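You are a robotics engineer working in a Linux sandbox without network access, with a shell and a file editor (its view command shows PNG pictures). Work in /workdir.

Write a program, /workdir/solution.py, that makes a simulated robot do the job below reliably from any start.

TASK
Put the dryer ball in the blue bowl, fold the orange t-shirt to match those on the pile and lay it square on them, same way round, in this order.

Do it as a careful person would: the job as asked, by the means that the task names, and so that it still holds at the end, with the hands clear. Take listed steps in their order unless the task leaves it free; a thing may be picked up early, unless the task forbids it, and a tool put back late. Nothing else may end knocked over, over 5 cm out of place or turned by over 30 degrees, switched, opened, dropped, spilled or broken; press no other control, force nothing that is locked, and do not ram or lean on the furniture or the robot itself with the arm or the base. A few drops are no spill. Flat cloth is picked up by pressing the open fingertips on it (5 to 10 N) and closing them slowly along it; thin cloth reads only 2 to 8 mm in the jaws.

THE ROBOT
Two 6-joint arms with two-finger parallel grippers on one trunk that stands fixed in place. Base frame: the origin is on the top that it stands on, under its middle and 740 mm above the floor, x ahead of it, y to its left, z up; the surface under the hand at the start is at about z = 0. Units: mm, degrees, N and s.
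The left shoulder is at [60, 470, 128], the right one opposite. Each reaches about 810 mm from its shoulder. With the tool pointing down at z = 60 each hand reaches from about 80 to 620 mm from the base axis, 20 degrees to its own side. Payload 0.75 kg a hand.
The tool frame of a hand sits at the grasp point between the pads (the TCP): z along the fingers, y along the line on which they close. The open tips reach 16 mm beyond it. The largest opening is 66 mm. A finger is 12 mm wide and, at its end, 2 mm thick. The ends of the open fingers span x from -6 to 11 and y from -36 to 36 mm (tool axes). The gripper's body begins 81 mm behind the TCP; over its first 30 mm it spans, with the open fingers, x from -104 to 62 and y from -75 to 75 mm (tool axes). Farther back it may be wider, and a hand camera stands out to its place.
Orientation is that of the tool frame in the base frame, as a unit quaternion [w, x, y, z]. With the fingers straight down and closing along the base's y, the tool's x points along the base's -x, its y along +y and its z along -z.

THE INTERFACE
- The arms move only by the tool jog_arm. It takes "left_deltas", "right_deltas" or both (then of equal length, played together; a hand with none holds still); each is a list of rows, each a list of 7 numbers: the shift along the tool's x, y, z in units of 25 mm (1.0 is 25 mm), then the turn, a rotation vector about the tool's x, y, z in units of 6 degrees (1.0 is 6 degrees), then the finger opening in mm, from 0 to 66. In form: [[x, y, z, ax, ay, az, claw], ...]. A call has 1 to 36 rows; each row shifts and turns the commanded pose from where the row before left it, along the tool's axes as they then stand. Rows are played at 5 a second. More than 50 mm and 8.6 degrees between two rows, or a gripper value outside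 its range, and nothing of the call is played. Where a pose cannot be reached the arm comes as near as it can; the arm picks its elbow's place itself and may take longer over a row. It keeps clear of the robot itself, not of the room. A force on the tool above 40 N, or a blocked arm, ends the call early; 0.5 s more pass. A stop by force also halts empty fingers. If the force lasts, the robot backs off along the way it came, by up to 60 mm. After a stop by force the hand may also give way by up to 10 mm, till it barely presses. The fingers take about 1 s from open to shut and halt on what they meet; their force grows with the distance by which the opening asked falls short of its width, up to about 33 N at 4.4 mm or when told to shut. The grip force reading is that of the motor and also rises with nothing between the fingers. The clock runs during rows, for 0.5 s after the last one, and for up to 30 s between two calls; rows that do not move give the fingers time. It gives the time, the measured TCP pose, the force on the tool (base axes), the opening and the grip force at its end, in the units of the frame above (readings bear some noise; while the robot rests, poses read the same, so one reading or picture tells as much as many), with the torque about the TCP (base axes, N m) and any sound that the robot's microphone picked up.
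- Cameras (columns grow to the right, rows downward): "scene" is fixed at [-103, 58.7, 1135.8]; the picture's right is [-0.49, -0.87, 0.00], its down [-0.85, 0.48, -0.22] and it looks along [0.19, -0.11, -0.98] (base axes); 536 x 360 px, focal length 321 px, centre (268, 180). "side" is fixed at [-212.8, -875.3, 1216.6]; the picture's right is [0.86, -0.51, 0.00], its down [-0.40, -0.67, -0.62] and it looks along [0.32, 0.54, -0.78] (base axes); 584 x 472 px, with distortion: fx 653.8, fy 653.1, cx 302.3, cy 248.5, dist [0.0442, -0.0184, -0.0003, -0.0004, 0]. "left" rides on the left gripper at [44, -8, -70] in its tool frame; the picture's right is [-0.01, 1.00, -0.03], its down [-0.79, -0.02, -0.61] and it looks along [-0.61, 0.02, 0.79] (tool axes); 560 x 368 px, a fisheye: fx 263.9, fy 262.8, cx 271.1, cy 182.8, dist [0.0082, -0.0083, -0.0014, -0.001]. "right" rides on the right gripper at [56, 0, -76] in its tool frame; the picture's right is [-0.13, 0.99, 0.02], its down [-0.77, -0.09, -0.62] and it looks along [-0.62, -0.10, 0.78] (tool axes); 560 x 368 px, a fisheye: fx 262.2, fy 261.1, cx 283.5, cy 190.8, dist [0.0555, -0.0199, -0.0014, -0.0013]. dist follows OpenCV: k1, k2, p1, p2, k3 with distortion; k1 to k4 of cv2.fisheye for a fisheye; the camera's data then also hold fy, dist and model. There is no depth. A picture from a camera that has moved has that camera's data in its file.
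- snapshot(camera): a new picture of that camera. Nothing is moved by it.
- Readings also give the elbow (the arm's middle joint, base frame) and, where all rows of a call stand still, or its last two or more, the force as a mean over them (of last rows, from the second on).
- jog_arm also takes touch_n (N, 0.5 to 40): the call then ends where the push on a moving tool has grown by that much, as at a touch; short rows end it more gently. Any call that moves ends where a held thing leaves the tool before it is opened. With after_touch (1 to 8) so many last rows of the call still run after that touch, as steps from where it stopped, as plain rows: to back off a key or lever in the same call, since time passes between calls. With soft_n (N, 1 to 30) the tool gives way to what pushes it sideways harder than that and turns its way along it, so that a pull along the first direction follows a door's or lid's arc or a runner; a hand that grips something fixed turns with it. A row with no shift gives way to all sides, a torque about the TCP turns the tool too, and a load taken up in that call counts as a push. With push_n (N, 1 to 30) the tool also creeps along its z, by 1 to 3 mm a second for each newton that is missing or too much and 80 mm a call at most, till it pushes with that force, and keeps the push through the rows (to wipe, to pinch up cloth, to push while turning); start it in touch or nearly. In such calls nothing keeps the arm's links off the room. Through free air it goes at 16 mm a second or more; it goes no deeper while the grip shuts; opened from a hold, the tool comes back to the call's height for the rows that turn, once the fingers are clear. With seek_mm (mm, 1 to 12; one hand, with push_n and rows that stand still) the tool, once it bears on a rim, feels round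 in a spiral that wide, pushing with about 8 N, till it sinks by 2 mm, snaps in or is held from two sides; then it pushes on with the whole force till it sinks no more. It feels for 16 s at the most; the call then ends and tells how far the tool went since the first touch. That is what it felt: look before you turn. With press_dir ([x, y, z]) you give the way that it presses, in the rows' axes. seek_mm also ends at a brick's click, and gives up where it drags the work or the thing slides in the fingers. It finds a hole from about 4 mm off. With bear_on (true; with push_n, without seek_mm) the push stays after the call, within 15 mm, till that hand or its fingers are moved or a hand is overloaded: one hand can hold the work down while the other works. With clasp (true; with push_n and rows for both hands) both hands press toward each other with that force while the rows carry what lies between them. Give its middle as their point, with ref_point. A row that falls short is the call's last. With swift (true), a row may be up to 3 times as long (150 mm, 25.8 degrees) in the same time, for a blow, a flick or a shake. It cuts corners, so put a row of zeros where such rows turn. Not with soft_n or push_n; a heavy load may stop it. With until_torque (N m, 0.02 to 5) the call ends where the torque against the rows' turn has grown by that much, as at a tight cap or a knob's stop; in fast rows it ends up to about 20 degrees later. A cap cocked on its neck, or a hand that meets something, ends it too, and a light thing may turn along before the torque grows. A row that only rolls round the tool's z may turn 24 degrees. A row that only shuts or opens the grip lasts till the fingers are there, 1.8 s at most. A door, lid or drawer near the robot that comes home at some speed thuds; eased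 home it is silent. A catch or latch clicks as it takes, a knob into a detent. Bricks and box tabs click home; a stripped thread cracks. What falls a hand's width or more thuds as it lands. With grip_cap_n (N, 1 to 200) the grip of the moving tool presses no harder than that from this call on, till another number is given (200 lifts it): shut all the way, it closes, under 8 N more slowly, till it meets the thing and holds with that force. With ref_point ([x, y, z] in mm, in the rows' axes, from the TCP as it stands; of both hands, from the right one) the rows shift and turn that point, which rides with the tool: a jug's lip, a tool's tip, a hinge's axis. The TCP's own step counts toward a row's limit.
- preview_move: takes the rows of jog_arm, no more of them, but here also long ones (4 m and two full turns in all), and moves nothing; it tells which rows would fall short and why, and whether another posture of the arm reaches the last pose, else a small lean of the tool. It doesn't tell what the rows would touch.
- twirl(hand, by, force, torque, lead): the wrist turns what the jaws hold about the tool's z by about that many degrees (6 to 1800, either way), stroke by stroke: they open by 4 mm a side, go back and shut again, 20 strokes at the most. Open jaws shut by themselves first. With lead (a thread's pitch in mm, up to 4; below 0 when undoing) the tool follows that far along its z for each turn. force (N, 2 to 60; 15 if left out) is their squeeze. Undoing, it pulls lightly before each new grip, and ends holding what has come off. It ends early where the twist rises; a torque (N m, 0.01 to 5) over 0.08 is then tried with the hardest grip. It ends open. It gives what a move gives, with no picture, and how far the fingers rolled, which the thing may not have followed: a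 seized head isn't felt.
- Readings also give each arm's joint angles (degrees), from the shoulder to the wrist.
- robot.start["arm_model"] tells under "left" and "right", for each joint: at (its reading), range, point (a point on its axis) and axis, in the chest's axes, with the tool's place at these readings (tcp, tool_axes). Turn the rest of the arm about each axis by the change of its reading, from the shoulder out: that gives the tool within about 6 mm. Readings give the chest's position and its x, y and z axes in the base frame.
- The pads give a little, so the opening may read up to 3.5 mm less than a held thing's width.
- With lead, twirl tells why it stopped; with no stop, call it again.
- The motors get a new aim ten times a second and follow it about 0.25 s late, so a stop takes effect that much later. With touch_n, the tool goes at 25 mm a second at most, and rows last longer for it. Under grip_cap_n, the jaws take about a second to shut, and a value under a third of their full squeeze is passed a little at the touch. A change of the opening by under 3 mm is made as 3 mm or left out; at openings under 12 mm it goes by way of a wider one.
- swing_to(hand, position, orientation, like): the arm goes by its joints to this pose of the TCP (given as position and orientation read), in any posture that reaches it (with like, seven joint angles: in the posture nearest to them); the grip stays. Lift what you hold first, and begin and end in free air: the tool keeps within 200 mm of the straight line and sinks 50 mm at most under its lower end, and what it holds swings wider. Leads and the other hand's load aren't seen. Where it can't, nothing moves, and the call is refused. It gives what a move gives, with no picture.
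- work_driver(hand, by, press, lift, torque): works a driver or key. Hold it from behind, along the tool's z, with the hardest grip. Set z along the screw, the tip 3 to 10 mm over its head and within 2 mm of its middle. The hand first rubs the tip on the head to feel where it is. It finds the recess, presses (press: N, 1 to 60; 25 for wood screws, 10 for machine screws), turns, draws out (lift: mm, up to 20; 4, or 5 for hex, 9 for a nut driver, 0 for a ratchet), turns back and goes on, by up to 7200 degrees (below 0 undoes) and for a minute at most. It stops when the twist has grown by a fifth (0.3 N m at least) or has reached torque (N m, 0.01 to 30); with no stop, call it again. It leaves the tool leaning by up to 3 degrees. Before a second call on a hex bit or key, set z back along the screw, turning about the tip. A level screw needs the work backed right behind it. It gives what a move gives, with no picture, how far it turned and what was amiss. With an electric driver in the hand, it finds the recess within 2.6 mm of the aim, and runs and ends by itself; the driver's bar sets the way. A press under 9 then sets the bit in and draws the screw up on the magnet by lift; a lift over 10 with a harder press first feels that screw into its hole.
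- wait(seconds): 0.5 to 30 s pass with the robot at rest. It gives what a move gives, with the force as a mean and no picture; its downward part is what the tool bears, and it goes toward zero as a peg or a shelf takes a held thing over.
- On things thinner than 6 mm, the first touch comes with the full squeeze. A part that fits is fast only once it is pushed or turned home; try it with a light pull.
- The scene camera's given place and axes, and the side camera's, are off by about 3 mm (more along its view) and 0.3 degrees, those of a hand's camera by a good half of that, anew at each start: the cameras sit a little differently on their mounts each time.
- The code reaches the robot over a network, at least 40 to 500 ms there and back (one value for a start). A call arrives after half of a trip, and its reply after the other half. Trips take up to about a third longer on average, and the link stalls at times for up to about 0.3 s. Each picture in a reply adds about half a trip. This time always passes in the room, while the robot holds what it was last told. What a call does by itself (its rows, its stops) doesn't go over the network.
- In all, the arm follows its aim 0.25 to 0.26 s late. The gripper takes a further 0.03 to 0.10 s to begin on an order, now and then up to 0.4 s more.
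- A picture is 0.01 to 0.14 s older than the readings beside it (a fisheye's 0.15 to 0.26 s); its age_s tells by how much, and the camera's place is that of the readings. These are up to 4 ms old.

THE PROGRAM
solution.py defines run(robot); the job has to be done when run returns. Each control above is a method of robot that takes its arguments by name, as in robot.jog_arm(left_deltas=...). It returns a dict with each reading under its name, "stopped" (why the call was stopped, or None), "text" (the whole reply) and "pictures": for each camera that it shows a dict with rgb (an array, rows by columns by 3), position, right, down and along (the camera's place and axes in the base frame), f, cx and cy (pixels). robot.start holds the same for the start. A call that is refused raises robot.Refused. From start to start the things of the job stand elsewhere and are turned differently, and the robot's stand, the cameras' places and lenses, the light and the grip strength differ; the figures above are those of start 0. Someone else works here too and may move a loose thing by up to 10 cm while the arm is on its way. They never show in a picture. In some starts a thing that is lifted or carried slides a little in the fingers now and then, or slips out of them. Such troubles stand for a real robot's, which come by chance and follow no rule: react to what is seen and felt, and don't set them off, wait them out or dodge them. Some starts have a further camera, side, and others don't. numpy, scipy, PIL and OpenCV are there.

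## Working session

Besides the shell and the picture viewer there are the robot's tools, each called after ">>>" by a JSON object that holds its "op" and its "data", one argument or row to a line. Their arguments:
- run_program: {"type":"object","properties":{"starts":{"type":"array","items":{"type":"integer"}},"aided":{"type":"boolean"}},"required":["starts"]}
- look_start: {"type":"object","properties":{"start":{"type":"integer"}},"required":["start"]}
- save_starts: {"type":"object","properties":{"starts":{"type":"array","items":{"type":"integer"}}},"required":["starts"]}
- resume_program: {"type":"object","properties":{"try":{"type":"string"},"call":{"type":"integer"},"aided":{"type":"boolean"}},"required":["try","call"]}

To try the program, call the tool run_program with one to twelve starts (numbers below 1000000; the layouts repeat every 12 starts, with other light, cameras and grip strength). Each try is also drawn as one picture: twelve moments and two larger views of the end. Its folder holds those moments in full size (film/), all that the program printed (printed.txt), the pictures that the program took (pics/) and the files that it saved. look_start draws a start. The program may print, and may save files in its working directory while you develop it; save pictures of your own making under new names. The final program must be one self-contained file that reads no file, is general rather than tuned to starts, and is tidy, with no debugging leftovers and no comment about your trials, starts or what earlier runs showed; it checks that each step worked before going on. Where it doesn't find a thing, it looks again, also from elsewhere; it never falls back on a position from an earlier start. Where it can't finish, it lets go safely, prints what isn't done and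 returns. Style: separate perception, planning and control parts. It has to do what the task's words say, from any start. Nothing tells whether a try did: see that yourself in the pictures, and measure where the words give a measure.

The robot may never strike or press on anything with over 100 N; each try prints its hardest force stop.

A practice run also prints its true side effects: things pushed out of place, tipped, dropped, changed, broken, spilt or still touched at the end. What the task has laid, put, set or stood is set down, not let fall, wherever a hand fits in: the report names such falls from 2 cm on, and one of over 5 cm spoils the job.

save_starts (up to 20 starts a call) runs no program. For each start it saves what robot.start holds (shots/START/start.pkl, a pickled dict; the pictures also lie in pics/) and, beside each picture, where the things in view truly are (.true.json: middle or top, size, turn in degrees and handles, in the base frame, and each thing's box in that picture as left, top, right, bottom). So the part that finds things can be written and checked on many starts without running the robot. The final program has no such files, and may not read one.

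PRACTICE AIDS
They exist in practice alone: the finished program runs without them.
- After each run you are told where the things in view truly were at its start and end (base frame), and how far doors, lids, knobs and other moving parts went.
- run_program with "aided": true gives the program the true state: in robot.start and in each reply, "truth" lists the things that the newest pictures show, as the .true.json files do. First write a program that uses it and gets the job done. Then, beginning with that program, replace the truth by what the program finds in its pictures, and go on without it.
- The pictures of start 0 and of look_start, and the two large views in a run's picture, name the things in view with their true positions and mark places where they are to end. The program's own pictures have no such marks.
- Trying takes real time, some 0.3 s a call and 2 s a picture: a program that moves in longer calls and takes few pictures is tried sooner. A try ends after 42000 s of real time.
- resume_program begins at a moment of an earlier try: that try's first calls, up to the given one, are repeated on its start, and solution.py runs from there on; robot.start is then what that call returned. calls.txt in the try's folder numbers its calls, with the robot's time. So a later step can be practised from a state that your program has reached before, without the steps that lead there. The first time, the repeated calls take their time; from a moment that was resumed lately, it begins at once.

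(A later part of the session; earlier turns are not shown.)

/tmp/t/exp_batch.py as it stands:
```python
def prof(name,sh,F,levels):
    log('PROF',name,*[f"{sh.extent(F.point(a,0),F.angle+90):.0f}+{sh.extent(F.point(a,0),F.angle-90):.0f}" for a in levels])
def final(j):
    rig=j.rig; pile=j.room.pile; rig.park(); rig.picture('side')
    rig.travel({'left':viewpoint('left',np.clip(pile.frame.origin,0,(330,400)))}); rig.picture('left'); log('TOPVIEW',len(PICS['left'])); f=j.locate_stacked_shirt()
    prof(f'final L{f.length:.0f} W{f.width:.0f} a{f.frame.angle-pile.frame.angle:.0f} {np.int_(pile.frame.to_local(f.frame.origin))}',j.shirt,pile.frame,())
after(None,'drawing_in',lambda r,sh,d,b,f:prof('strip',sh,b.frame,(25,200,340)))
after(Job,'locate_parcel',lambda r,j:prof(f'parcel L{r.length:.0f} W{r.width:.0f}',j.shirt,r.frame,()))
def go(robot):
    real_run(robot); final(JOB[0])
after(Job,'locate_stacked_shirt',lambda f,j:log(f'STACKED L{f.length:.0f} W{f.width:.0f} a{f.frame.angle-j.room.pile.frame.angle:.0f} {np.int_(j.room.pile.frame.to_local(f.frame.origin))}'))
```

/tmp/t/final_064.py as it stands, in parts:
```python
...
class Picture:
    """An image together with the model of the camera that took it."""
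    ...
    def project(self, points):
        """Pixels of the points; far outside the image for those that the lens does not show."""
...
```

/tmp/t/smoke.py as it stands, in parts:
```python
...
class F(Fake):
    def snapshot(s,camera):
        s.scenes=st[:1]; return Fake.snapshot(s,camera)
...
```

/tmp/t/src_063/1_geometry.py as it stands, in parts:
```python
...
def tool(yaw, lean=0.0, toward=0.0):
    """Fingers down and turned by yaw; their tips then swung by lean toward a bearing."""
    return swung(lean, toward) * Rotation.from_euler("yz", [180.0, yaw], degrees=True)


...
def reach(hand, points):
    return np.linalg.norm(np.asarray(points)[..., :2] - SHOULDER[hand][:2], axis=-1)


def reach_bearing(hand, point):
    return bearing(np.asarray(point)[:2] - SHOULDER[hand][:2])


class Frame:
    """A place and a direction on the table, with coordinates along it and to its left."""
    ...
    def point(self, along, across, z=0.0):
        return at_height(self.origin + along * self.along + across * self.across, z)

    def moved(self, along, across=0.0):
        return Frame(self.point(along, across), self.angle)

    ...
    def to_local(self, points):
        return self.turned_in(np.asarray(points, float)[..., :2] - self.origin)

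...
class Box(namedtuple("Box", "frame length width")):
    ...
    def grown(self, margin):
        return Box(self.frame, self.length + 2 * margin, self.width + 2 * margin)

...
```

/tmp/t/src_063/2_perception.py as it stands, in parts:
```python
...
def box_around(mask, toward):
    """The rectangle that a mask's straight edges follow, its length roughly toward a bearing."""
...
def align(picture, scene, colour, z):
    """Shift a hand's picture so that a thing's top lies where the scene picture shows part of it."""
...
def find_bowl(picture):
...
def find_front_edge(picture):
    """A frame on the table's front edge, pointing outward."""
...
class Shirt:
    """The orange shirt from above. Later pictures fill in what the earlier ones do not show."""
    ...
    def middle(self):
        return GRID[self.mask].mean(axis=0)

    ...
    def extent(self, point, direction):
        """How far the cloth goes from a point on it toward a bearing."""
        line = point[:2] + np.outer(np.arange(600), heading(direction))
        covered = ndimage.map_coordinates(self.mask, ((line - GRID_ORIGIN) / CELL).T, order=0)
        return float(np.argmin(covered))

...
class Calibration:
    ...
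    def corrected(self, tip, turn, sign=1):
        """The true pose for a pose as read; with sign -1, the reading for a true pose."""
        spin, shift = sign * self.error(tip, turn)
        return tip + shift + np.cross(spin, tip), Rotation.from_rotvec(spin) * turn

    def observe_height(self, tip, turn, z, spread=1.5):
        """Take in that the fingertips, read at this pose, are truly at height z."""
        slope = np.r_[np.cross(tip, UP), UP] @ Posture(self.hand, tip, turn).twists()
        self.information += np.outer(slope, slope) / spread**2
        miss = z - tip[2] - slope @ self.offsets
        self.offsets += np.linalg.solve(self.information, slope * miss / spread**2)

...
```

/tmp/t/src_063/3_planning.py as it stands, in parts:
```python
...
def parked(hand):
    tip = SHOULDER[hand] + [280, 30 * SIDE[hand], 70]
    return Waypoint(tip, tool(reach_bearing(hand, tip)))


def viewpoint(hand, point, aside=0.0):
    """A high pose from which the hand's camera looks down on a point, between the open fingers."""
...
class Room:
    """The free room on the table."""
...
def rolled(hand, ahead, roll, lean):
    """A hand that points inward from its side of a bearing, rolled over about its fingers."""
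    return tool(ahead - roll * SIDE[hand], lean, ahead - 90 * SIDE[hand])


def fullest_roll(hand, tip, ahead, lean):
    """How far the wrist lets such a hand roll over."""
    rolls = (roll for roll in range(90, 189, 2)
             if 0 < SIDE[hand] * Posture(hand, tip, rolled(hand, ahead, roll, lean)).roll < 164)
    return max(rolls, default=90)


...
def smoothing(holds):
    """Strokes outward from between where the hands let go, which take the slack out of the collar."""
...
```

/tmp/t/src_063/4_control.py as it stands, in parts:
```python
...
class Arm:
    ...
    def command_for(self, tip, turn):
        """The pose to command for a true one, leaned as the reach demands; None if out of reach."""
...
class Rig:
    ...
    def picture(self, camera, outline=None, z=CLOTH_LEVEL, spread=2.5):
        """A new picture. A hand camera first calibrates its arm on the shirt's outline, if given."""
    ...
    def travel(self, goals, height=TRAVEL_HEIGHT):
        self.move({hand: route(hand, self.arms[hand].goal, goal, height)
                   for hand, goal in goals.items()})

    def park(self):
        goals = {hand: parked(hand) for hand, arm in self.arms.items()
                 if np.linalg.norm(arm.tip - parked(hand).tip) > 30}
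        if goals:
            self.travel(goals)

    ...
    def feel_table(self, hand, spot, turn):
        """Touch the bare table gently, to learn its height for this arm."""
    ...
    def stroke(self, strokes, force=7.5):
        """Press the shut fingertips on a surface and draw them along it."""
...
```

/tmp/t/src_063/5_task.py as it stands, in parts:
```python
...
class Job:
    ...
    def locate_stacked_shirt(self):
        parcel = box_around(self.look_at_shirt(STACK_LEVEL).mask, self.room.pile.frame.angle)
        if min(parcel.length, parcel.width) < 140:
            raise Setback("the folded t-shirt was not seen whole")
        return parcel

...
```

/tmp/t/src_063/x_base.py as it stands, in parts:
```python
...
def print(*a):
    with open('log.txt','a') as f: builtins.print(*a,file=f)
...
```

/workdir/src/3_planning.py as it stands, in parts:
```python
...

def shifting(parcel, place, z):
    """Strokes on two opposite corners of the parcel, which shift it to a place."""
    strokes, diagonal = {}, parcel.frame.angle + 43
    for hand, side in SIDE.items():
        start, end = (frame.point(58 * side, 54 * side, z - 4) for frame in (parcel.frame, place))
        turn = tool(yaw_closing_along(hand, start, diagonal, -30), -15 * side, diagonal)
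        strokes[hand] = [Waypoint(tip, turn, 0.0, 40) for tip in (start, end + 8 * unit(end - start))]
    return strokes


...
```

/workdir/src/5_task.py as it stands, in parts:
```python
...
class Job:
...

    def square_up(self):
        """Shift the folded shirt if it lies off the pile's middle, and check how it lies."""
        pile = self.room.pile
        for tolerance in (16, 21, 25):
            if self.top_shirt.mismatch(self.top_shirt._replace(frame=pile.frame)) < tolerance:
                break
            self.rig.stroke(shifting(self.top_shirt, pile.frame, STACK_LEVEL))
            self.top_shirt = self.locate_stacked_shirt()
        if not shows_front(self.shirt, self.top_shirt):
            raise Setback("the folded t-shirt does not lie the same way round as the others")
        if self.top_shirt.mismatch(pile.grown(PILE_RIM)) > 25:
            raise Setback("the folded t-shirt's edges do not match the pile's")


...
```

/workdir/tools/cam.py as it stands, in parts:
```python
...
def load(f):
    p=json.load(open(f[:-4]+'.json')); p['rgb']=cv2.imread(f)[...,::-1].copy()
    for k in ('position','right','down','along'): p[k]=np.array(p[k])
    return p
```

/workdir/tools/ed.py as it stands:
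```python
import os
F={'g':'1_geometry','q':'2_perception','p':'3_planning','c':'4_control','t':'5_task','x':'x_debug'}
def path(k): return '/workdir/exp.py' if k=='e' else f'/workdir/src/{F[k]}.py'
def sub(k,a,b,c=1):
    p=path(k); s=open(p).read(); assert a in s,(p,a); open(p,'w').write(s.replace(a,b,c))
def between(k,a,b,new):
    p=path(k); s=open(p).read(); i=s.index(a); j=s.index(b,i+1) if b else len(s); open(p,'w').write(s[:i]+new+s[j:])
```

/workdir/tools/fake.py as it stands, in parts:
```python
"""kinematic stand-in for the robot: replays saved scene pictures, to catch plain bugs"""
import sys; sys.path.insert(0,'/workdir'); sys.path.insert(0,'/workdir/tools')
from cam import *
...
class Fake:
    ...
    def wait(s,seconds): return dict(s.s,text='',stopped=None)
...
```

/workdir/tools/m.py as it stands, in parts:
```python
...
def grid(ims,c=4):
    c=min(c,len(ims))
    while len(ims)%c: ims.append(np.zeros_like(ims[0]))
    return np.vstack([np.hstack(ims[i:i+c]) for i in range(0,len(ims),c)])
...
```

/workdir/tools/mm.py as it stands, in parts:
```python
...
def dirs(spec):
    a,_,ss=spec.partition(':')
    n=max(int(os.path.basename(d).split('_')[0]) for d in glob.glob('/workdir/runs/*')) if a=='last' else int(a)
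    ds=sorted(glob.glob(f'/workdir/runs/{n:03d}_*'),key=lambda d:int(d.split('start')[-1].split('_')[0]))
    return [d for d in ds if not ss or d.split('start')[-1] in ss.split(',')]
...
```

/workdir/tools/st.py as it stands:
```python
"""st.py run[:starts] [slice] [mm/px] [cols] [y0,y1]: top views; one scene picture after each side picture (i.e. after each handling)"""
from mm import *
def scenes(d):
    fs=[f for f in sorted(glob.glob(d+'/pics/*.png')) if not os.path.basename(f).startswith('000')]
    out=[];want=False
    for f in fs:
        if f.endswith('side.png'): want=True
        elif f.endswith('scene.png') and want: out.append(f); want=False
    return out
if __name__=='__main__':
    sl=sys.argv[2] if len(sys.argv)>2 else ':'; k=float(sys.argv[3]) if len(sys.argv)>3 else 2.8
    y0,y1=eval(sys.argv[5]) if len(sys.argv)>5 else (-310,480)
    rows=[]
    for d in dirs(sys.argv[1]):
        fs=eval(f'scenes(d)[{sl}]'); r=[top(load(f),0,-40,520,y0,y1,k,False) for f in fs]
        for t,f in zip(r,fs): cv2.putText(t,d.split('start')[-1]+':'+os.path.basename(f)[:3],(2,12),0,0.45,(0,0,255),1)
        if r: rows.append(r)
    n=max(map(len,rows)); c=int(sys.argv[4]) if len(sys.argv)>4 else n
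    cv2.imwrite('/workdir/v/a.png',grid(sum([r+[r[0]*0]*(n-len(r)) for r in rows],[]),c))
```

View /workdir/v/a.png

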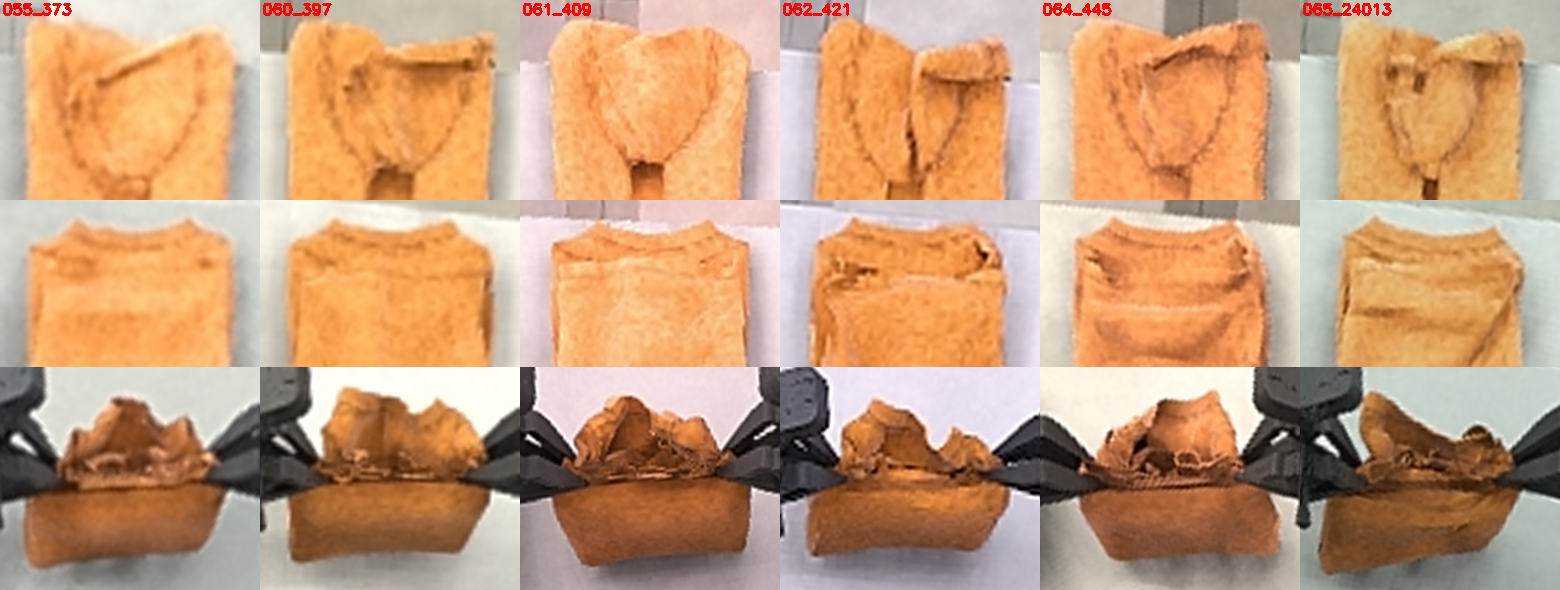

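```bash
cd /workdir; cp solution.py /tmp/t/final_064.py; md5sum solution.py; ls runs/064_start445/pics/000* runs/065_start24013/pics/000*; sed -n '176,200p' runs/065_start24013/calls.txt | tr '\n' '|'
cat > solution.py <<'E'
def run(robot):
    for camera in ("scene", "side", "left", "right"):
        try:
            robot.snapshot(camera=camera)
        except robot.Refused:
            pass
    reply = robot.wait(seconds=0.5)
    print(reply["text"])
E
```

```text
54391629043969bd6eba3a3e64400b56  solution.py
runs/064_start445/pics/000_left.json
runs/064_start445/pics/000_left.png
runs/064_start445/pics/000_right.json
runs/064_start445/pics/000_right.png
runs/064_start445/pics/000_scene.json
runs/064_start445/pics/000_scene.png
runs/064_start445/pics/000_side.json
runs/064_start445/pics/000_side.png
runs/065_start24013/pics/000_left.json
runs/065_start24013/pics/000_left.png
runs/065_start24013/pics/000_right.json
runs/065_start24013/pics/000_right.png
runs/065_start24013/pics/000_scene.json
runs/065_start24013/pics/000_scene.png
runs/065_start24013/pics/000_side.json
runs/065_start24013/pics/000_side.png
176 265.9 s jog_arm|177 266.9 s jog_arm|178 271.5 s jog_arm|179 275.5 s jog_arm|180 275.6 s snapshot|181 275.9 s snapshot|182 276.1 s snapshot|183 279.8 s jog_arm|184 279.9 s snapshot|185 280.1 s snapshot|186 280.2 s snapshot|187 281.9 s jog_arm|188 282.7 s jog_arm|189 283.5 s jog_arm|190 286.1 s jog_arm|191 288.9 s jog_arm|192 289.0 s snapshot|193 297.2 s jog_arm|194 298.8 s jog_arm|195 299.7 s jog_arm|196 301.3 s jog_arm|197 302.3 s jog_arm|198 304.1 s jog_arm|199 305.6 s jog_arm|200 307.0 s jog_arm|
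```

>>> {"op": "resume_program", "data": {
  "try": "064_start445",
  "call": 194
}}

```text
start 445: the program ran to its end; ended at 378 s after 5 calls; force stops 0; side effects: tee pile was pushed out of place; child tee is still touched; picture: runs/066_start445/film.png
truly, at the start (base frame, mm): dryer ball middle [56.0, 200.0, 26.0], turned -123.0 degrees; blue bowl top [237.0, -402.0, 3.0], turned 83.0 degrees; orange t-shirt middle [157.0, -86.0, 20.0], its own corners (two of the hem, then the upper outer ends) [[199.0, -91.0, 2.0], [209.0, -69.0, 0.0], [139.0, 8.0, 0.0], [269.0, -166.0, 1.0]], the middle of its top edge [161.0, -135.0, 0.0], 28% lying open; enamel bowl middle [237.0, -402.0, 20.0], turned 83.0 degrees; folded t-shirt middle [291.0, 293.0, 51.0], turned 96.0 degrees; folded t-shirt middle [285.0, 283.0, 30.0], turned 97.0 degrees; folded t-shirt middle [289.0, 289.0, 9.0], turned 95.0 degrees; side brush middle [284.0, 767.0, 39.0], turned 84.0 degrees
truly, at the end (base frame, mm): dryer ball middle [235.0, -408.0, 30.0], turned -133.0 degrees; blue bowl top [237.0, -403.0, 3.0], turned 82.0 degrees; orange t-shirt middle [307.0, 246.0, 79.0], its own corners (two of the hem, then the upper outer ends) [[230.0, 208.0, 80.0], [239.0, 258.0, 82.0], [289.0, 213.0, 73.0], [260.0, 278.0, 82.0]], the middle of its top edge [236.0, 224.0, 110.0], 21% lying open; folded t-shirt middle [296.0, 244.0, 51.0], turned 91.0 degrees; folded t-shirt middle [289.0, 234.0, 30.0], turned 92.0 degrees; folded t-shirt middle [294.0, 241.0, 9.0], turned 90.0 degrees
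time_s: 377.9
left_position: [254.0, 305.3, 100.0]
left_orientation: [0.323, 0.901, 0.279, -0.076]
left_ft_force: [-0.3, -4.9, 2.6]
left_mean force: [0.29, -4.0, 2.75]
left_ft_torque: [-0.15, 0.15, -0.05]
left_grip_width: 7.5
left_finger_force: 20.8
left_joint angles: [12.1, -21.7, 0.0, 147.0, 48.4, 53.6, -162.9]
left_elbow: [5.8, 482.1, 429.0]
right_position: [251.3, 175.5, 90.9]
right_orientation: [-0.328, 0.941, 0.077, 0.018]
right_ft_force: [5.1, 19.9, 3.2]
right_mean force: [5.46, 19.6, 2.84]
right_ft_torque: [-0.05, 0.06, 0.01]
right_grip_width: 8.2
right_finger_force: 22.3
right_joint angles: [69.6, 46.9, 0.0, 51.2, 18.4, 47.1, -128.1]
right_elbow: [151.1, -227.2, 290.0]
chest position: [-0.0, -0.1, 128.0]
chest axes: [[1.0, 0.0, 0.0], [0.0, 1.0, 0.0], [0.0, 0.0, 1.0]]
```

```bash
cd /workdir; cp solution.py /tmp/t/look.py; cp /tmp/t/final_064.py solution.py; ls runs/066_start445/pics | grep png; cat > /tmp/t/z.py <<'E'
"""z.py rundir x y z [cols]: all pictures of a run, zoomed on a point"""
import sys; sys.path[:0]=['/workdir','/workdir/tools','/tmp/t']
from st import *
import final_064 as S
P=np.array(list(map(float,sys.argv[2:5]))); ims=[]
cams=sys.argv[6].split(',') if len(sys.argv)>6 else ['scene','side','left','right']
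W=int(sys.argv[7]) if len(sys.argv)>7 else 480
for d in sum([dirs(a) for a in sys.argv[1].split('+')],[]):
  for f in sorted(glob.glob(d+'/pics/*.png')):
    if os.path.basename(f).startswith('000') or f.split('_')[-1][:-4] not in cams: continue
    p=S.Picture(load(f)); c=p.project(P); r=150*p.focal[0]/np.linalg.norm(P-p.position)
    if p.fisheye: c=np.array([280,184.]); r=240
    im=cv2.getRectSubPix(cv2.imread(f),(int(2*r),int(1.6*r)),tuple(map(float,c)))
    im=cv2.resize(im,(W,W*4//5),interpolation=cv2.INTER_CUBIC); cv2.putText(im,os.path.basename(d)[:3]+':'+os.path.basename(f)[:-4],(2,14),0,0.5,(0,0,255),2); ims.append(im)
cv2.imwrite('/workdir/v/a.png',grid(ims,int(sys.argv[5])))
E
cd tools; rm -f ../v/a.png; python /tmp/t/z.py 66 280 240 90 2
```

```text
233_scene.png
234_side.png
235_left.png
236_right.png
```

View /workdir/v/a.png

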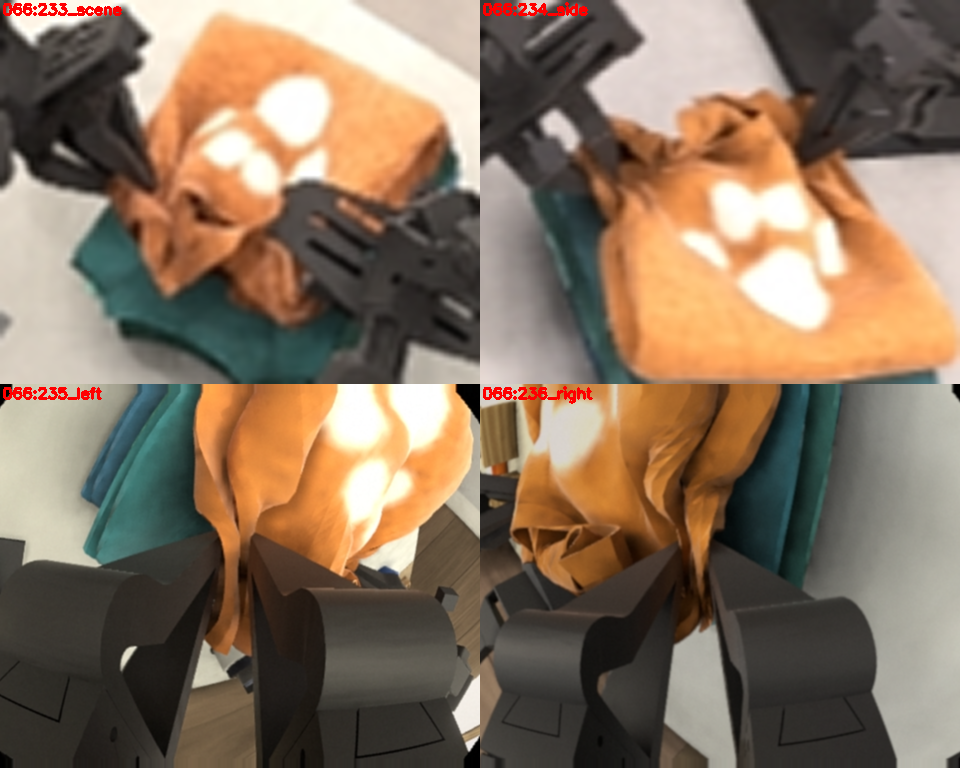

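```bash
cd /workdir; for r in 062_start421 061_start409; do grep -A12 "stack/carry" runs/$r/log.txt | tail -12 | cut -c1-170 | head -9; done
cp exp.py /tmp/t/exp_batch.py
cat > exp.py <<'E'
def go(robot):
    robot.start=robot.wait(seconds=0.5)
    j=Job(robot); rig=j.rig
    err={'left':np.array([2,0,0.]),'right':np.array([3,6,4.])}
    for h,a in j.arms.items():
        a.calibration.observe_height(*a.reading,PILE_TOP+24+err[h][2],0.1)
        tip,turn=a.calibration.corrected(*a.reading); a.command=a.command_for(tip-err[h],turn); a.opening=0.0
    holds={h:a.goal for h,a in j.arms.items()}
    old=Rig.move
    def move(s,*a,**k):
        old(s,*a,**k); s.picture('side'); s.picture('scene')
    Rig.move=move
    _let(rig,HANDS)
    rig.stroke(smoothing(holds)); rig.park()
E
./mk
```

```text
[206 362s/2701] _lg/let_go l[252 303 88] e[-2 -1 4] F[-1 -2 1] w23.8 L38 | r[252 181 75] e[-3 -1 -9] F[ 0 4 -1] w24.0 L38
[207 364s/2733] _lg/let_go l[250 320 140] e[-4 0 -1] F[ 2 0 -5] w23.8 L38 | r[254 166 135] e[ -1 -1 -22] F[ 0 2 -5] w24.0 L37
[208 365s/2735] stack/stroke l[252 290 136] e[-2 2 4] F[-1 0 2] w0.0 L38 | r[257 191 130] e[ 2 -5 -2] F[ -5 -15 -2] w0.0 L40
[209 367s/2756] stroke/press l[257 285 74] e[ 0 -1 6] F[0 1 7] w0.0 L38 | r[256 202 72] e[ 3 1 15] F[1 1 9] w0.0 L42
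[210 369s/2795] stack/stroke l[256 311 73] e[ 0 -5 5] F[ 6 -4 0] w0.0 L38 | r[252 188 71] e[-5 8 14] F[ 5 15 8] w0.0 L41
[211 370s/2827] stack/stroke l[254 312 128] e[-2 1 -4] F[ 2 0 -4] w0.0 L38 | r[253 185 132] e[ 1 -3 0] F[ -6 -16 -2] w0.0 L38
[212 377s/2834] look_at_shirt/park l[337 499 198] e[-3 -1 0] F[-5 -1 -3] w0.0 L1 | r[ 335 -499 197] e[-5 1 -1] F[-5 1 -4] w0.0 L1
STACKED L226 W189 a5 [5 1]
STACKED L226 W189 a5 [5 1]
[250 431s/2364] _lg/let_go l[253 294 86] e[-1 -2 2] F[0 1 4] w24.3 L38 | r[255 173 73] e[ -2 -1 -11] F[ 5 12 0] w23.8 L38
[251 433s/2405] _lg/let_go l[250 311 137] e[-4 0 -4] F[ 2 -1 -4] w24.3 L38 | r[257 157 133] e[ 0 -2 -24] F[ 1 3 -5] w23.8 L37
[252 434s/2408] stack/stroke l[251 282 132] e[-3 2 1] F[-3 2 1] w0.0 L38 | r[255 186 129] e[-2 -3 -3] F[ -6 -16 -2] w0.0 L38
[253 436s/2434] stroke/press l[258 276 73] e[ 0 -2 5] F[0 2 7] w0.0 L39 | r[259 194 71] e[ 1 3 14] F[ 2 3 12] w0.0 L40
[254 438s/2479] stack/stroke l[257 303 72] e[ 0 -5 4] F[ 6 -4 2] w0.0 L39 | r[256 177 71] e[-6 8 14] F[ 4 15 10] w0.0 L40
[255 440s/2509] stack/stroke l[254 303 128] e[-3 0 -4] F[ 1 -1 -5] w0.0 L38 | r[258 175 130] e[ 2 -3 -2] F[ -6 -13 -2] w0.0 L38
[256 446s/2514] look_at_shirt/park l[336 499 195] e[-4 -1 -3] F[-4 0 -3] w0.0 L1 | r[ 336 -498 196] e[-4 2 -2] F[-4 1 -3] w0.0 L1
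STACKED L228 W184 a2 [2 4]
STACKED L229 W184 a2 [2 4]
unused ['START', 'real_run']
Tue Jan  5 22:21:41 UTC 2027
```

>>> {"op": "resume_program", "data": {
  "try": "064_start445",
  "call": 194
}}

```text
start 445: the program ran to its end; ended at 402 s after 22 calls; force stops 0; side effects: tee pile was pushed out of place; picture: runs/067_start445/film.png
truly, at the start (base frame, mm): dryer ball middle [56.0, 200.0, 26.0], turned -123.0 degrees; blue bowl top [237.0, -402.0, 3.0], turned 83.0 degrees; orange t-shirt middle [157.0, -86.0, 20.0], its own corners (two of the hem, then the upper outer ends) [[199.0, -91.0, 2.0], [209.0, -69.0, 0.0], [139.0, 8.0, 0.0], [269.0, -166.0, 1.0]], the middle of its top edge [161.0, -135.0, 0.0], 28% lying open; enamel bowl middle [237.0, -402.0, 20.0], turned 83.0 degrees; folded t-shirt middle [291.0, 293.0, 51.0], turned 96.0 degrees; folded t-shirt middle [285.0, 283.0, 30.0], turned 97.0 degrees; folded t-shirt middle [289.0, 289.0, 9.0], turned 95.0 degrees; side brush middle [284.0, 767.0, 39.0], turned 84.0 degrees
truly, at the end (base frame, mm): dryer ball middle [235.0, -408.0, 30.0], turned -133.0 degrees; blue bowl top [237.0, -403.0, 3.0], turned 82.0 degrees; orange t-shirt middle [303.0, 248.0, 76.0], its own corners (two of the hem, then the upper outer ends) [[226.0, 223.0, 77.0], [226.0, 260.0, 68.0], [286.0, 214.0, 74.0], [255.0, 282.0, 78.0]], the middle of its top edge [211.0, 245.0, 72.0], 24% lying open; enamel bowl middle [237.0, -403.0, 20.0], turned 82.0 degrees; folded t-shirt middle [296.0, 244.0, 51.0], turned 91.0 degrees; side brush middle [284.0, 767.0, 39.0], turned 84.0 degrees; folded t-shirt middle [289.0, 234.0, 30.0], turned 92.0 degrees; folded t-shirt middle [294.0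, 241.0, 9.0], turned 90.0 degrees; side brush middle [125.0, 784.0, 39.0], turned 84.0 degrees
```

```bash
cd /workdir; cut -c1-150 runs/067_start445/log.txt; cd tools; rm -f ../v/a.png; python /tmp/t/z.py 67 270 240 90 4 scene,side 380
```

```text
[2 378s/71] go/let_go l[255 299 82] e[ 3 3 -2] F[-1 0 2] w23.5 L39 | r[256 186 87] e[7 3 3] F[3 7 2] w23.8 L38
[5 381s/107] go/let_go l[252 316 133] e[ 1 4 -9] F[ 2 -2 -4] w23.5 L38 | r[257 170 143] e[ 8 4 -14] F[ 2 2 -4] w23.8 L36
[8 384s/113] go/stroke l[254 289 129] e[ 2 5 -3] F[-1 2 2] w0.0 L38 | r[260 195 139] e[10 2 7] F[ -6 -16 -3] w0.0 L38
[11 387s/137] stroke/press l[255 283 70] e[4 4 1] F[-1 2 10] w0.0 L39 | r[256 196 83] e[13 5 26] F[ 2 4 13] w0.0 L40
[14 390s/203] go/stroke l[255 310 69] e[4 0 1] F[ 5 -4 3] w0.0 L39 | r[254 179 81] e[ 8 10 25] F[ 3 10 10] w0.0 L40
[17 393s/257] go/stroke l[257 314 124] e[ 1 4 -8] F[ 2 0 -4] w0.0 L38 | r[260 179 140] e[6 0 8] F[ -6 -13 -2] w0.0 L38
[20 401s/270] go/park l[341 502 196] e[ 1 2 -2] F[-6 -1 -4] w0.0 L1 | r[ 342 -496 207] e[2 4 9] F[-4 1 -4] w0.0 L1
```

View /workdir/v/a.png

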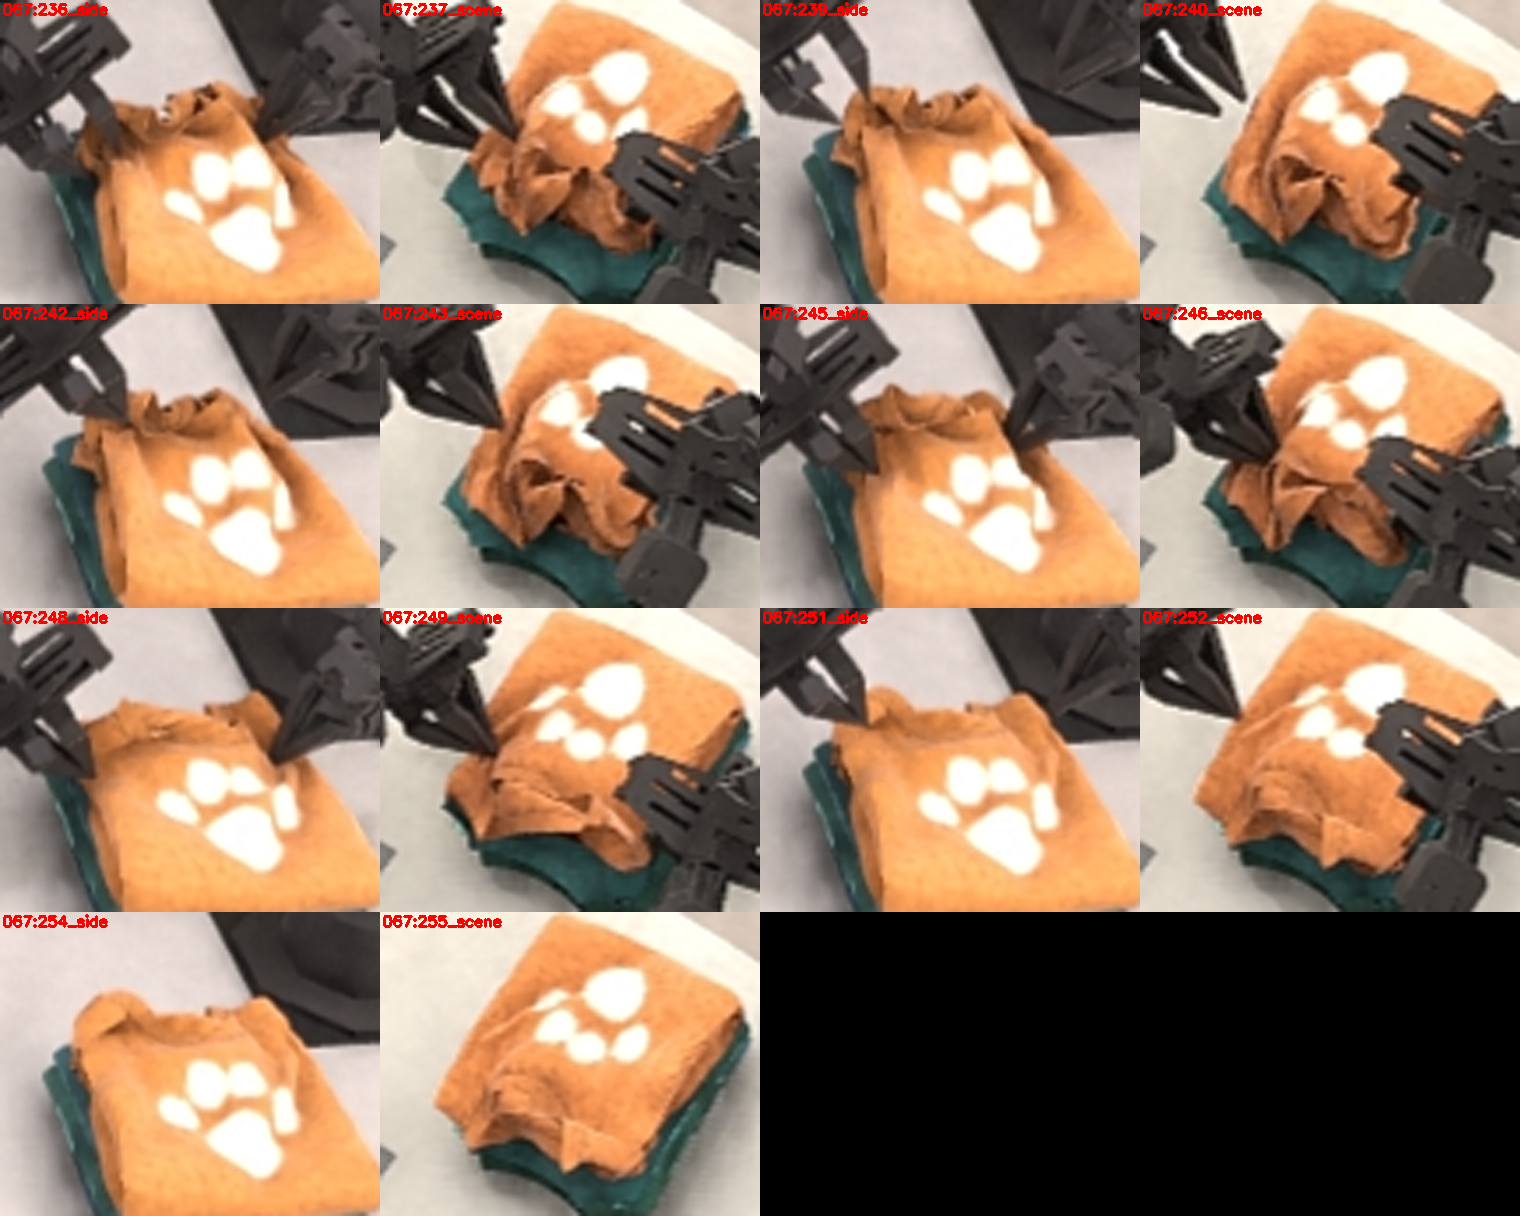

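```bash
cd /workdir; cp /tmp/t/final_064.py solution.py; sed -n '/^class Shirt/,/^def find_collar/p' src/2_perception.py; sed -n '/^def flattening/,/^def [a-z_]*(/p' src/3_planning.py; sed -n '/^def flares/,/^class Cal/p' src/2_perception.py; sed -n '/^class Box/,/^class /p' src/1_geometry.py
cd tools; cat > /tmp/t/sh.py <<'E'
import sys; sys.path[:0]=['/workdir','/workdir/tools']
from st import *
import solution as S, pickle
R=[]
for d in sorted(glob.glob('/workdir/runs/*')):
    n=os.path.basename(d)
    if n[:3] not in ('047','049','050','053','054','055','057','060','061','062','064','065'): continue
    try:
        fs=sorted(glob.glob(d+'/pics/*.png')); k=[f.split('_')[-1][:-4] for f in fs]
        i=max(i for i in range(len(fs)-3) if k[i:i+4]==['scene','left','right','scene'])
        par=S.Shirt([S.Picture(load(fs[i-1]))],14); pb=S.box_around(par.mask,0)
        j=min(j for j in range(i+4,len(fs)) if k[j]=='scene'); p=S.Picture(load(fs[j])); sh=S.Shirt([p],S.STACK_LEVEL)
        cut=len(sh.cut_off)>=40
        if cut:
            q=S.Picture(load(fs[j+1])); S.align(q,p,S.orange,S.STACK_LEVEL); sh=S.Shirt([p,q],S.STACK_LEVEL)
        b=S.box_around(sh.mask,0)
        if not (200<pb.length<270 and 190<b.length<270): continue
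        R.append((n,pb.length,pb.width,pb.frame.to_local(par.outline.points),b.length,b.width,b.frame.to_local(sh.outline.points),cut))
    except Exception as e: print(n,repr(e)[:50])
pickle.dump(R,open('/tmp/t/sh.pkl','wb')); print(len(R))
E
python /tmp/t/sh.py; cat > /tmp/t/sh2.py <<'E'
import pickle,numpy as np
R=pickle.load(open('/tmp/t/sh.pkl','rb'))
def side(P,s,cs=range(44,72,4)):
    fold=np.percentile(P[:,0],90)
    return np.mean([fold-P[np.abs(P[:,1]-s*c)<3,0].min() for c in cs])
o=[]
for n,pl,pw,P,l,w,Q,cut in R:
    for s in (1,-1): o.append((round(side(Q,s)),round(side(Q,s)-pl),round(side(Q,s)-side(P,s)),round(side(Q,s)-side(Q,-s)),n.replace('start',''),s,int(cut)))
for k in range(4):
    print(k,np.percentile([x[k] for x in o],[2,10,50,90])); print('  ',[(x[k],)+x[4:6] for x in sorted(o,key=lambda x:x[k])[:10]])
E
python /tmp/t/sh2.py
```

```text
class Shirt:
    """The orange shirt from above. Later pictures fill in what the earlier ones do not show."""

    def __init__(self, pictures, z=CLOTH_LEVEL, within=BETWEEN_ARMS):
        cloth, white, known = np.zeros((3, *GRID.shape[:2]), bool)
        near = (np.abs(GRID[..., 1]) < 590) & (GRID[..., 0] > -150)
        for picture in pictures:
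            colours, seen = from_above(picture, z)
            fresh = seen & (colours.max(axis=2) > 0.45) & ~ndimage.binary_erosion(known, iterations=2)
            cloth |= fresh & orange(colours * near[..., None])
            white |= fresh & pale(colours, 0.85)
            known |= fresh
        cloth = largest(ndimage.binary_opening(cloth), within)
        self.mask = ndimage.binary_fill_holes(cloth)
        self.area = area(self.mask)
        self.white = white
        self.outline = outline_of(self.mask) if self.mask.any() else None
        unknown = ndimage.binary_opening(~known & ~self.mask, iterations=8)
        self.cut_off = GRID[self.mask & ndimage.binary_dilation(unknown, iterations=3)]

    @property
    def middle(self):
        return GRID[self.mask].mean(axis=0)

    def distance(self, points):
        cells = np.moveaxis((points[..., :2] - GRID_ORIGIN) / CELL, -1, 0)
        gaps = CELL * ndimage.distance_transform_edt(~self.mask)
        return ndimage.map_coordinates(gaps, cells, order=0, mode="nearest")

    def extent(self, point, direction):
        """How far the cloth goes from a point on it toward a bearing."""
        line = point[:2] + np.outer(np.arange(600), heading(direction))
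        covered = ndimage.map_coordinates(self.mask, ((line - GRID_ORIGIN) / CELL).T, order=0)
        return float(np.argmin(covered))

    def half_width(self, frame, along, side):
        return self.extent(frame.point(along, 0), frame.angle + 90 * side)

    def margins(self, frame, side):
        return np.array([self.half_width(frame, along, side) for along in SIDE_STATIONS])

    def centre_line(self, frame, *stations):
        """A frame through the cloth's middle at two stations along another frame."""
        first, last = (frame.point(at, (self.half_width(frame, at, 1) - self.half_width(frame, at, -1)) / 2)
                       for at in stations)
        return Frame(first, bearing(last - first))

    def far_end(self, frame):
        """Where the middle of the cloth's far end lies in a frame that runs along the cloth."""
        along, across = frame.to_local(GRID[self.mask]).T
        end = along[np.abs(across) < 100].max(initial=0)
        sides = across[along > end - 65]
        return end, np.clip((sides.min(initial=0) + sides.max(initial=0)) / 2, -10, 10)


def find_collar(pictures, frame):
def flattening(body):
    """Strokes outward along the hem, which take the ridges out of the shirt's back."""
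    frame, strokes = body.frame, {}
    for hand, side in SIDE.items():
        inward = frame.angle - 90 * side
        strokes[hand] = [Waypoint(frame.point(along, side * (body.width / 2 - inset), CLOTH_LEVEL),
                                  swung(10, frame.angle) * tool(inward, 20, inward), 0.0, 40)
                         for along, inset in ((24, 36), (21, 15))]
    return strokes


def laying_back(handling, holds):
def flares(shirt, body, side):
    """Whether the hem's corner lies outside the fold on one side, so that the shirt is wider there."""
    frame = body.frame
    corner = find_corner(shirt, frame, side * frame.across - 0.35 * frame.along)
    at_hem = side * frame.to_local(corner.origin)[1] + shirt.half_width(frame, 50, -side)
    return at_hem > shirt.half_width(frame, 200, side) + shirt.half_width(frame, 200, -side) + 12


def shows_front(shirt, parcel):
    """Whether the folded shirt's print is on top, and toward the end that its frame points to."""
    printed = shirt.white & (parcel.distance(GRID) < -25)
    return area(printed) > 800 and parcel.frame.to_local(GRID[printed].mean(axis=0))[0] > 0


class Calibration:
class Box(namedtuple("Box", "frame length width")):
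    def distance(self, points):
        beyond = np.abs(self.frame.to_local(points)) - [self.length / 2, self.width / 2]
        return np.linalg.norm(np.maximum(beyond, 0), axis=-1) + np.minimum(beyond.max(axis=-1), 0)

    def grown(self, margin):
        return Box(self.frame, self.length + 2 * margin, self.width + 2 * margin)

    def corners(self):
        return self.frame.to_world(np.array(list(product((-0.5, 0.5), repeat=2))) * self[1:])

    def mismatch(self, other):
        """How far the corners lie from another box's at most, along that box or across it."""
        return np.abs(other.frame.turned_in(self.corners() - other.corners())).max()


ARM_FEET = [Box(Frame((5, 470 * side), 0), 320, 220) for side in SIDE.values()]


class Posture:
055_start372 ValueError('max() iterable argument is empty')
057_start385 ValueError('max() iterable argument is empty')
062_start420 ValueError('max() iterable argument is empty')
139
0 [205. 212. 222. 232.]
   [(193, '064_445', -1), (193, '065_24013', -1), (198, '053_350', 1), (204, '055_377', -1), (204, '061_408', 1), (205, '055_377', 1), (205, '064_445', 1), (206, '049_334', 1), (206, '064_444', 1), (207, '049_325', -1)]
1 [-29.46 -24.   -13.    -5.  ]
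   [(-38, '065_24013', -1), (-36, '064_445', -1), (-33, '060_396', 1), (-32, '053_350', 1), (-31, '061_408', 1), (-30, '062_430', 1), (-29, '055_377', -1), (-29, '064_444', 1), (-28, '053_356', 1), (-28, '054_368', 1)]
2 [-22.46 -18.    -5.     3.  ]
   [(-27, '065_24013', -1), (-25, '060_396', 1), (-25, '061_408', 1), (-25, '064_445', -1), (-25, '065_720104', 1), (-23, '062_430', 1), (-22, '061_344', 1), (-22, '064_444', 1), (-21, '050_340', 1), (-21, '053_350', 1)]
3 [-18. -13.   0.  13.]
   [(-28, '065_24013', -1), (-24, '064_444', 1), (-20, '047_323', 1), (-20, '053_359', 1), (-18, '053_350', 1), (-18, '061_419', 1), (-18, '062_423', 1), (-17, '050_340', 1), (-17, '053_356', 1), (-17, '057_372', 1)]
```

```bash
cd /workdir/tools; python - <<'E'
from ed import *
sub('q','''    def centre_line(self, frame, *stations):''','''    def shoulder_length(self, parcel, side):
        """How far the edge of one shoulder lies from the fold, once the shirt is stacked."""
        starts = [parcel.frame.point(0, side * across) for across in range(44, 72, 4)]
        return parcel.length / 2 + np.mean([self.extent(start, parcel.frame.angle + 180) for start in starts])

    def centre_line(self, frame, *stations):''')
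sub('p','''def shifting(parcel, place, z):''','''def unrolling(parcel, side, length):
    """A stroke out over a shoulder's edge, this far from the fold, while the other hand pins the shirt."""
    edge, strokes = parcel.frame.moved(parcel.length / 2 - length), {}
    # The right hand does not reach across the pile's middle.
    pin = (75, min(45 * side, -10))
    for hand in HANDS:
        ends = [(16, 60 * side), (-32, 64 * side)] if SIDE[hand] == side else [pin, pin]
        tips = [edge.point(*end, STACK_LEVEL - 4) for end in ends]
        lean = np.interp(reach(hand, tips[1]), (100, 250), (0, 38))
        turn = rolled(hand, edge.angle, fullest_roll(hand, tips[1], edge.angle, lean), lean)
        strokes[hand] = [Waypoint(tip, turn, 0.0, 40) for tip in tips]
    return strokes


def shifting(parcel, place, z):''')
sub('t','''    def square_up(self):
        """Shift the folded shirt if it lies off the pile's middle, and check how it lies."""
        pile = self.room.pile
''','''    def unroll_shoulders(self):
        """A shoulder that lies turned back over the shirt ends short; stroke it out."""
        least = self.room.pile.grown(PILE_RIM).length - 27
        for side in (-1, 1, -1, 1):
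            length = self.shirt.shoulder_length(self.top_shirt, side)
            if length < least:
                self.rig.stroke(unrolling(self.top_shirt, side, length))
                self.top_shirt = self.locate_stacked_shirt()

    def square_up(self):
        """Shift the folded shirt if it lies off the pile's middle, and check how it lies."""
        self.unroll_shoulders()
        pile = self.room.pile
''')
E
cd /workdir; cat > exp.py <<'E'
def go(robot):
    robot.start=robot.wait(seconds=0.5)
    j=Job(robot); rig=j.rig
    for h,a in j.arms.items(): a.command=a.command_for(*parked(h)[:2])
    pic=rig.picture('scene')
    j.top_shirt=f=j.locate_stacked_shirt()
    j.room=Room(find_front_edge(pic),find_bowl(pic),Box(f.frame,215,177))
    for h in HANDS:
        spot=np.array([150.,90.]); rig.feel_table(h,spot,tool(reach_bearing(h,spot))); rig.park()
    def rep():
        f=j.top_shirt; log('SH',j.shirt.shoulder_length(f,1),j.shirt.shoulder_length(f,-1),f)
    rep()
    st=unrolling(f,-1,j.shirt.shoulder_length(f,-1))
    rig.travel({h:s[0]._replace(tip=s[0].tip+62*UP) for h,s in st.items()})
    for h in HANDS: rig.picture(h,j.shirt.outline,STACK_LEVEL,4)
    old=Rig.move
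    def move(s,*a,**k):
        old(s,*a,**k); s.picture('right')
    Rig.move=move
    j.unroll_shoulders(); rep()
    Rig.move=old
    rig.travel({'left':viewpoint('left',f.frame.origin)}); rig.picture('left')
E
./mk; awk 'length>110' src/[1-5]*.py; sed -n '200,206p' runs/065_start24013/calls.txt | tr '\n' '|'
python - <<'E'
import sys; sys.path[:0]=['/workdir','/workdir/tools']
import solution as S, numpy as np
from fake import Fake
S.log=lambda *a:0
r=S.Rig(Fake(9,[]))
for c,a in (((296,244),1),((204,274),2),((230,254),17),((330,215),-5),((281,240),-12)):
    for side in (-1,1):
        st=S.unrolling(S.Box(S.Frame(c,a),220,185),side,193); o=[]
        for h,ws in st.items():
            for w in ws:
                cm=r.arms[h].command_for(w.tip,w.turn); o.append(h[0]+(str(round(np.degrees(np.arccos(-cm[1].as_matrix()[2,2])))) if cm else 'X'))
        print(c,side,o)
E
```

```text
unused ['START', 'real_run']
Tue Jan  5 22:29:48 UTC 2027
200 307.0 s jog_arm|201 313.2 s jog_arm|202 313.3 s snapshot|203 313.6 s snapshot|204 317.6 s jog_arm|205 320.8 s jog_arm|206 321.6 s jog_arm|(296, 244) -1 ['l39', 'l39', 'r39', 'r39']
(296, 244) 1 ['l25', 'l27', 'r48', 'r48']
(204, 274) -1 ['l39', 'l39', 'r39', 'r39']
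(204, 274) 1 ['l6', 'l14', 'r51', 'r51']
(230, 254) -1 ['l39', 'l39', 'r39', 'r39']
(230, 254) 1 ['l18', 'l10', 'r49', 'r49']
(330, 215) -1 ['l39', 'l39', 'r39', 'r39']
(330, 215) 1 ['l37', 'l37', 'r45', 'r45']
(281, 240) -1 ['l39', 'l39', 'r39', 'r39']
(281, 240) 1 ['l23', 'l23', 'r45', 'r45']
```

>>> {"op": "resume_program", "data": {
  "try": "065_start24013",
  "call": 202
}}

```text
start 24013: the program ran to its end; ended at 315 s after 3 calls; force stops 0; side effects: none; picture: runs/068_start24013/film.png
truly, at the start (base frame, mm): dryer ball middle [56.0, 200.0, 26.0], turned -123.0 degrees; blue bowl top [237.0, -402.0, 3.0], turned 83.0 degrees; orange t-shirt middle [157.0, -86.0, 20.0], its own corners (two of the hem, then the upper outer ends) [[199.0, -91.0, 2.0], [209.0, -69.0, 0.0], [139.0, 8.0, 0.0], [269.0, -166.0, 1.0]], the middle of its top edge [161.0, -135.0, 0.0], 28% lying open; folded t-shirt middle [291.0, 293.0, 51.0], turned 96.0 degrees; folded t-shirt middle [285.0, 283.0, 30.0], turned 97.0 degrees; folded t-shirt middle [289.0, 289.0, 9.0], turned 95.0 degrees; enamel bowl middle [237.0, -402.0, 20.0], turned 83.0 degrees; side brush middle [284.0, 767.0, 39.0], turned 84.0 degrees; side brush middle [125.0, 784.0, 39.0], turned 84.0 degrees
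truly, at the end (base frame, mm): dryer ball middle [231.0, -402.0, 30.0], turned -129.0 degrees; blue bowl top [237.0, -402.0, 3.0], turned 84.0 degrees; orange t-shirt middle [307.0, 250.0, 76.0], its own corners (two of the hem, then the upper outer ends) [[223.0, 236.0, 69.0], [234.0, 254.0, 73.0], [284.0, 229.0, 79.0], [260.0, 285.0, 72.0]], the middle of its top edge [197.0, 250.0, 66.0], 24% lying open; enamel bowl middle [237.0, -402.0, 20.0], turned 84.0 degrees; folded t-shirt middle [297.0, 247.0, 51.0], turned 90.0 degrees; folded t-shirt middle [289.0, 237.0, 30.0], turned 91.0 degrees; folded t-shirt middle [295.0, 244.0, 9.0], turned 88.0 degrees; side brush middle [284.0, 767.0, 39.0], turned 84.0 degrees; side brush middle [125.0, 784.0, 39.0], turned 84.0 degrees
FAIL AttributeError("'NoneType' object has no attribute 'pile'")
```

```bash
cd /workdir/tools; python - <<'E'
from ed import *
sub('e','''    j.top_shirt=f=j.locate_stacked_shirt()
    j.room=Room(find_front_edge(pic),find_bowl(pic),Box(f.frame,215,177))
''','''    f=box_around(Shirt([pic],STACK_LEVEL).mask,0)
    j.room=Room(find_front_edge(pic),find_bowl(pic),Box(f.frame,215,177))
    j.top_shirt=f=j.locate_stacked_shirt()
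''')
E
cd /workdir; ./mk; grep -c "def unroll" solution.py; cd tools; cat > /tmp/t/dry.py <<'E'
import sys,os; sys.path[:0]=['/workdir','/workdir/tools']
from st import *
from fake import Fake
os.chdir('/tmp/t')
import solution as S
f=sorted(glob.glob('/workdir/runs/068_start24013/pics/*_scene.png'))[-1]
class F(Fake):
    def snapshot(s,camera):
        s.scenes=[f]; return Fake.snapshot(s,camera)
L=[]; S.log=lambda *a:L.append(' '.join(map(str,a)))
S.run(F(9,[])); print('\n'.join(l[:900] for l in L if not l.startswith('[')))
E
python /tmp/t/dry.py | tail -8
```

```text
unused ['START', 'real_run']
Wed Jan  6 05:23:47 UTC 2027
2
         ~~^^^^^^^^^^^^
  File "/workdir/solution.py", line 1991, in go
    spot=np.array([150.,90.]); rig.feel_table(h,spot,tool(reach_bearing(h,spot))); rig.park()
                               ~~~~~~~~~~~~~~^^^^^^^^^^^^^^^^^^^^^^^^^^^^^^^^^^^^
  File "/workdir/solution.py", line 1427, in feel_table
    raise Setback("the table was not felt")
solution.Setback: the table was not felt
```

```bash
cd /workdir; sed -i 's/np.array(\[150.,90.\])/np.array([230.,20.])/' exp.py; ./mk; cd tools; python /tmp/t/dry.py | tail -5 | cut -c1-200
```

```text
unused ['START', 'real_run']
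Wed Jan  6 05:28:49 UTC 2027
                               ~~~~~~~~~~~~~~^^^^^^^^^^^^^^^^^^^^^^^^^^^^^^^^^^^^
  File "/workdir/solution.py", line 1427, in feel_table
    raise Setback("the table was not felt")
solution.Setback: the table was not felt
```

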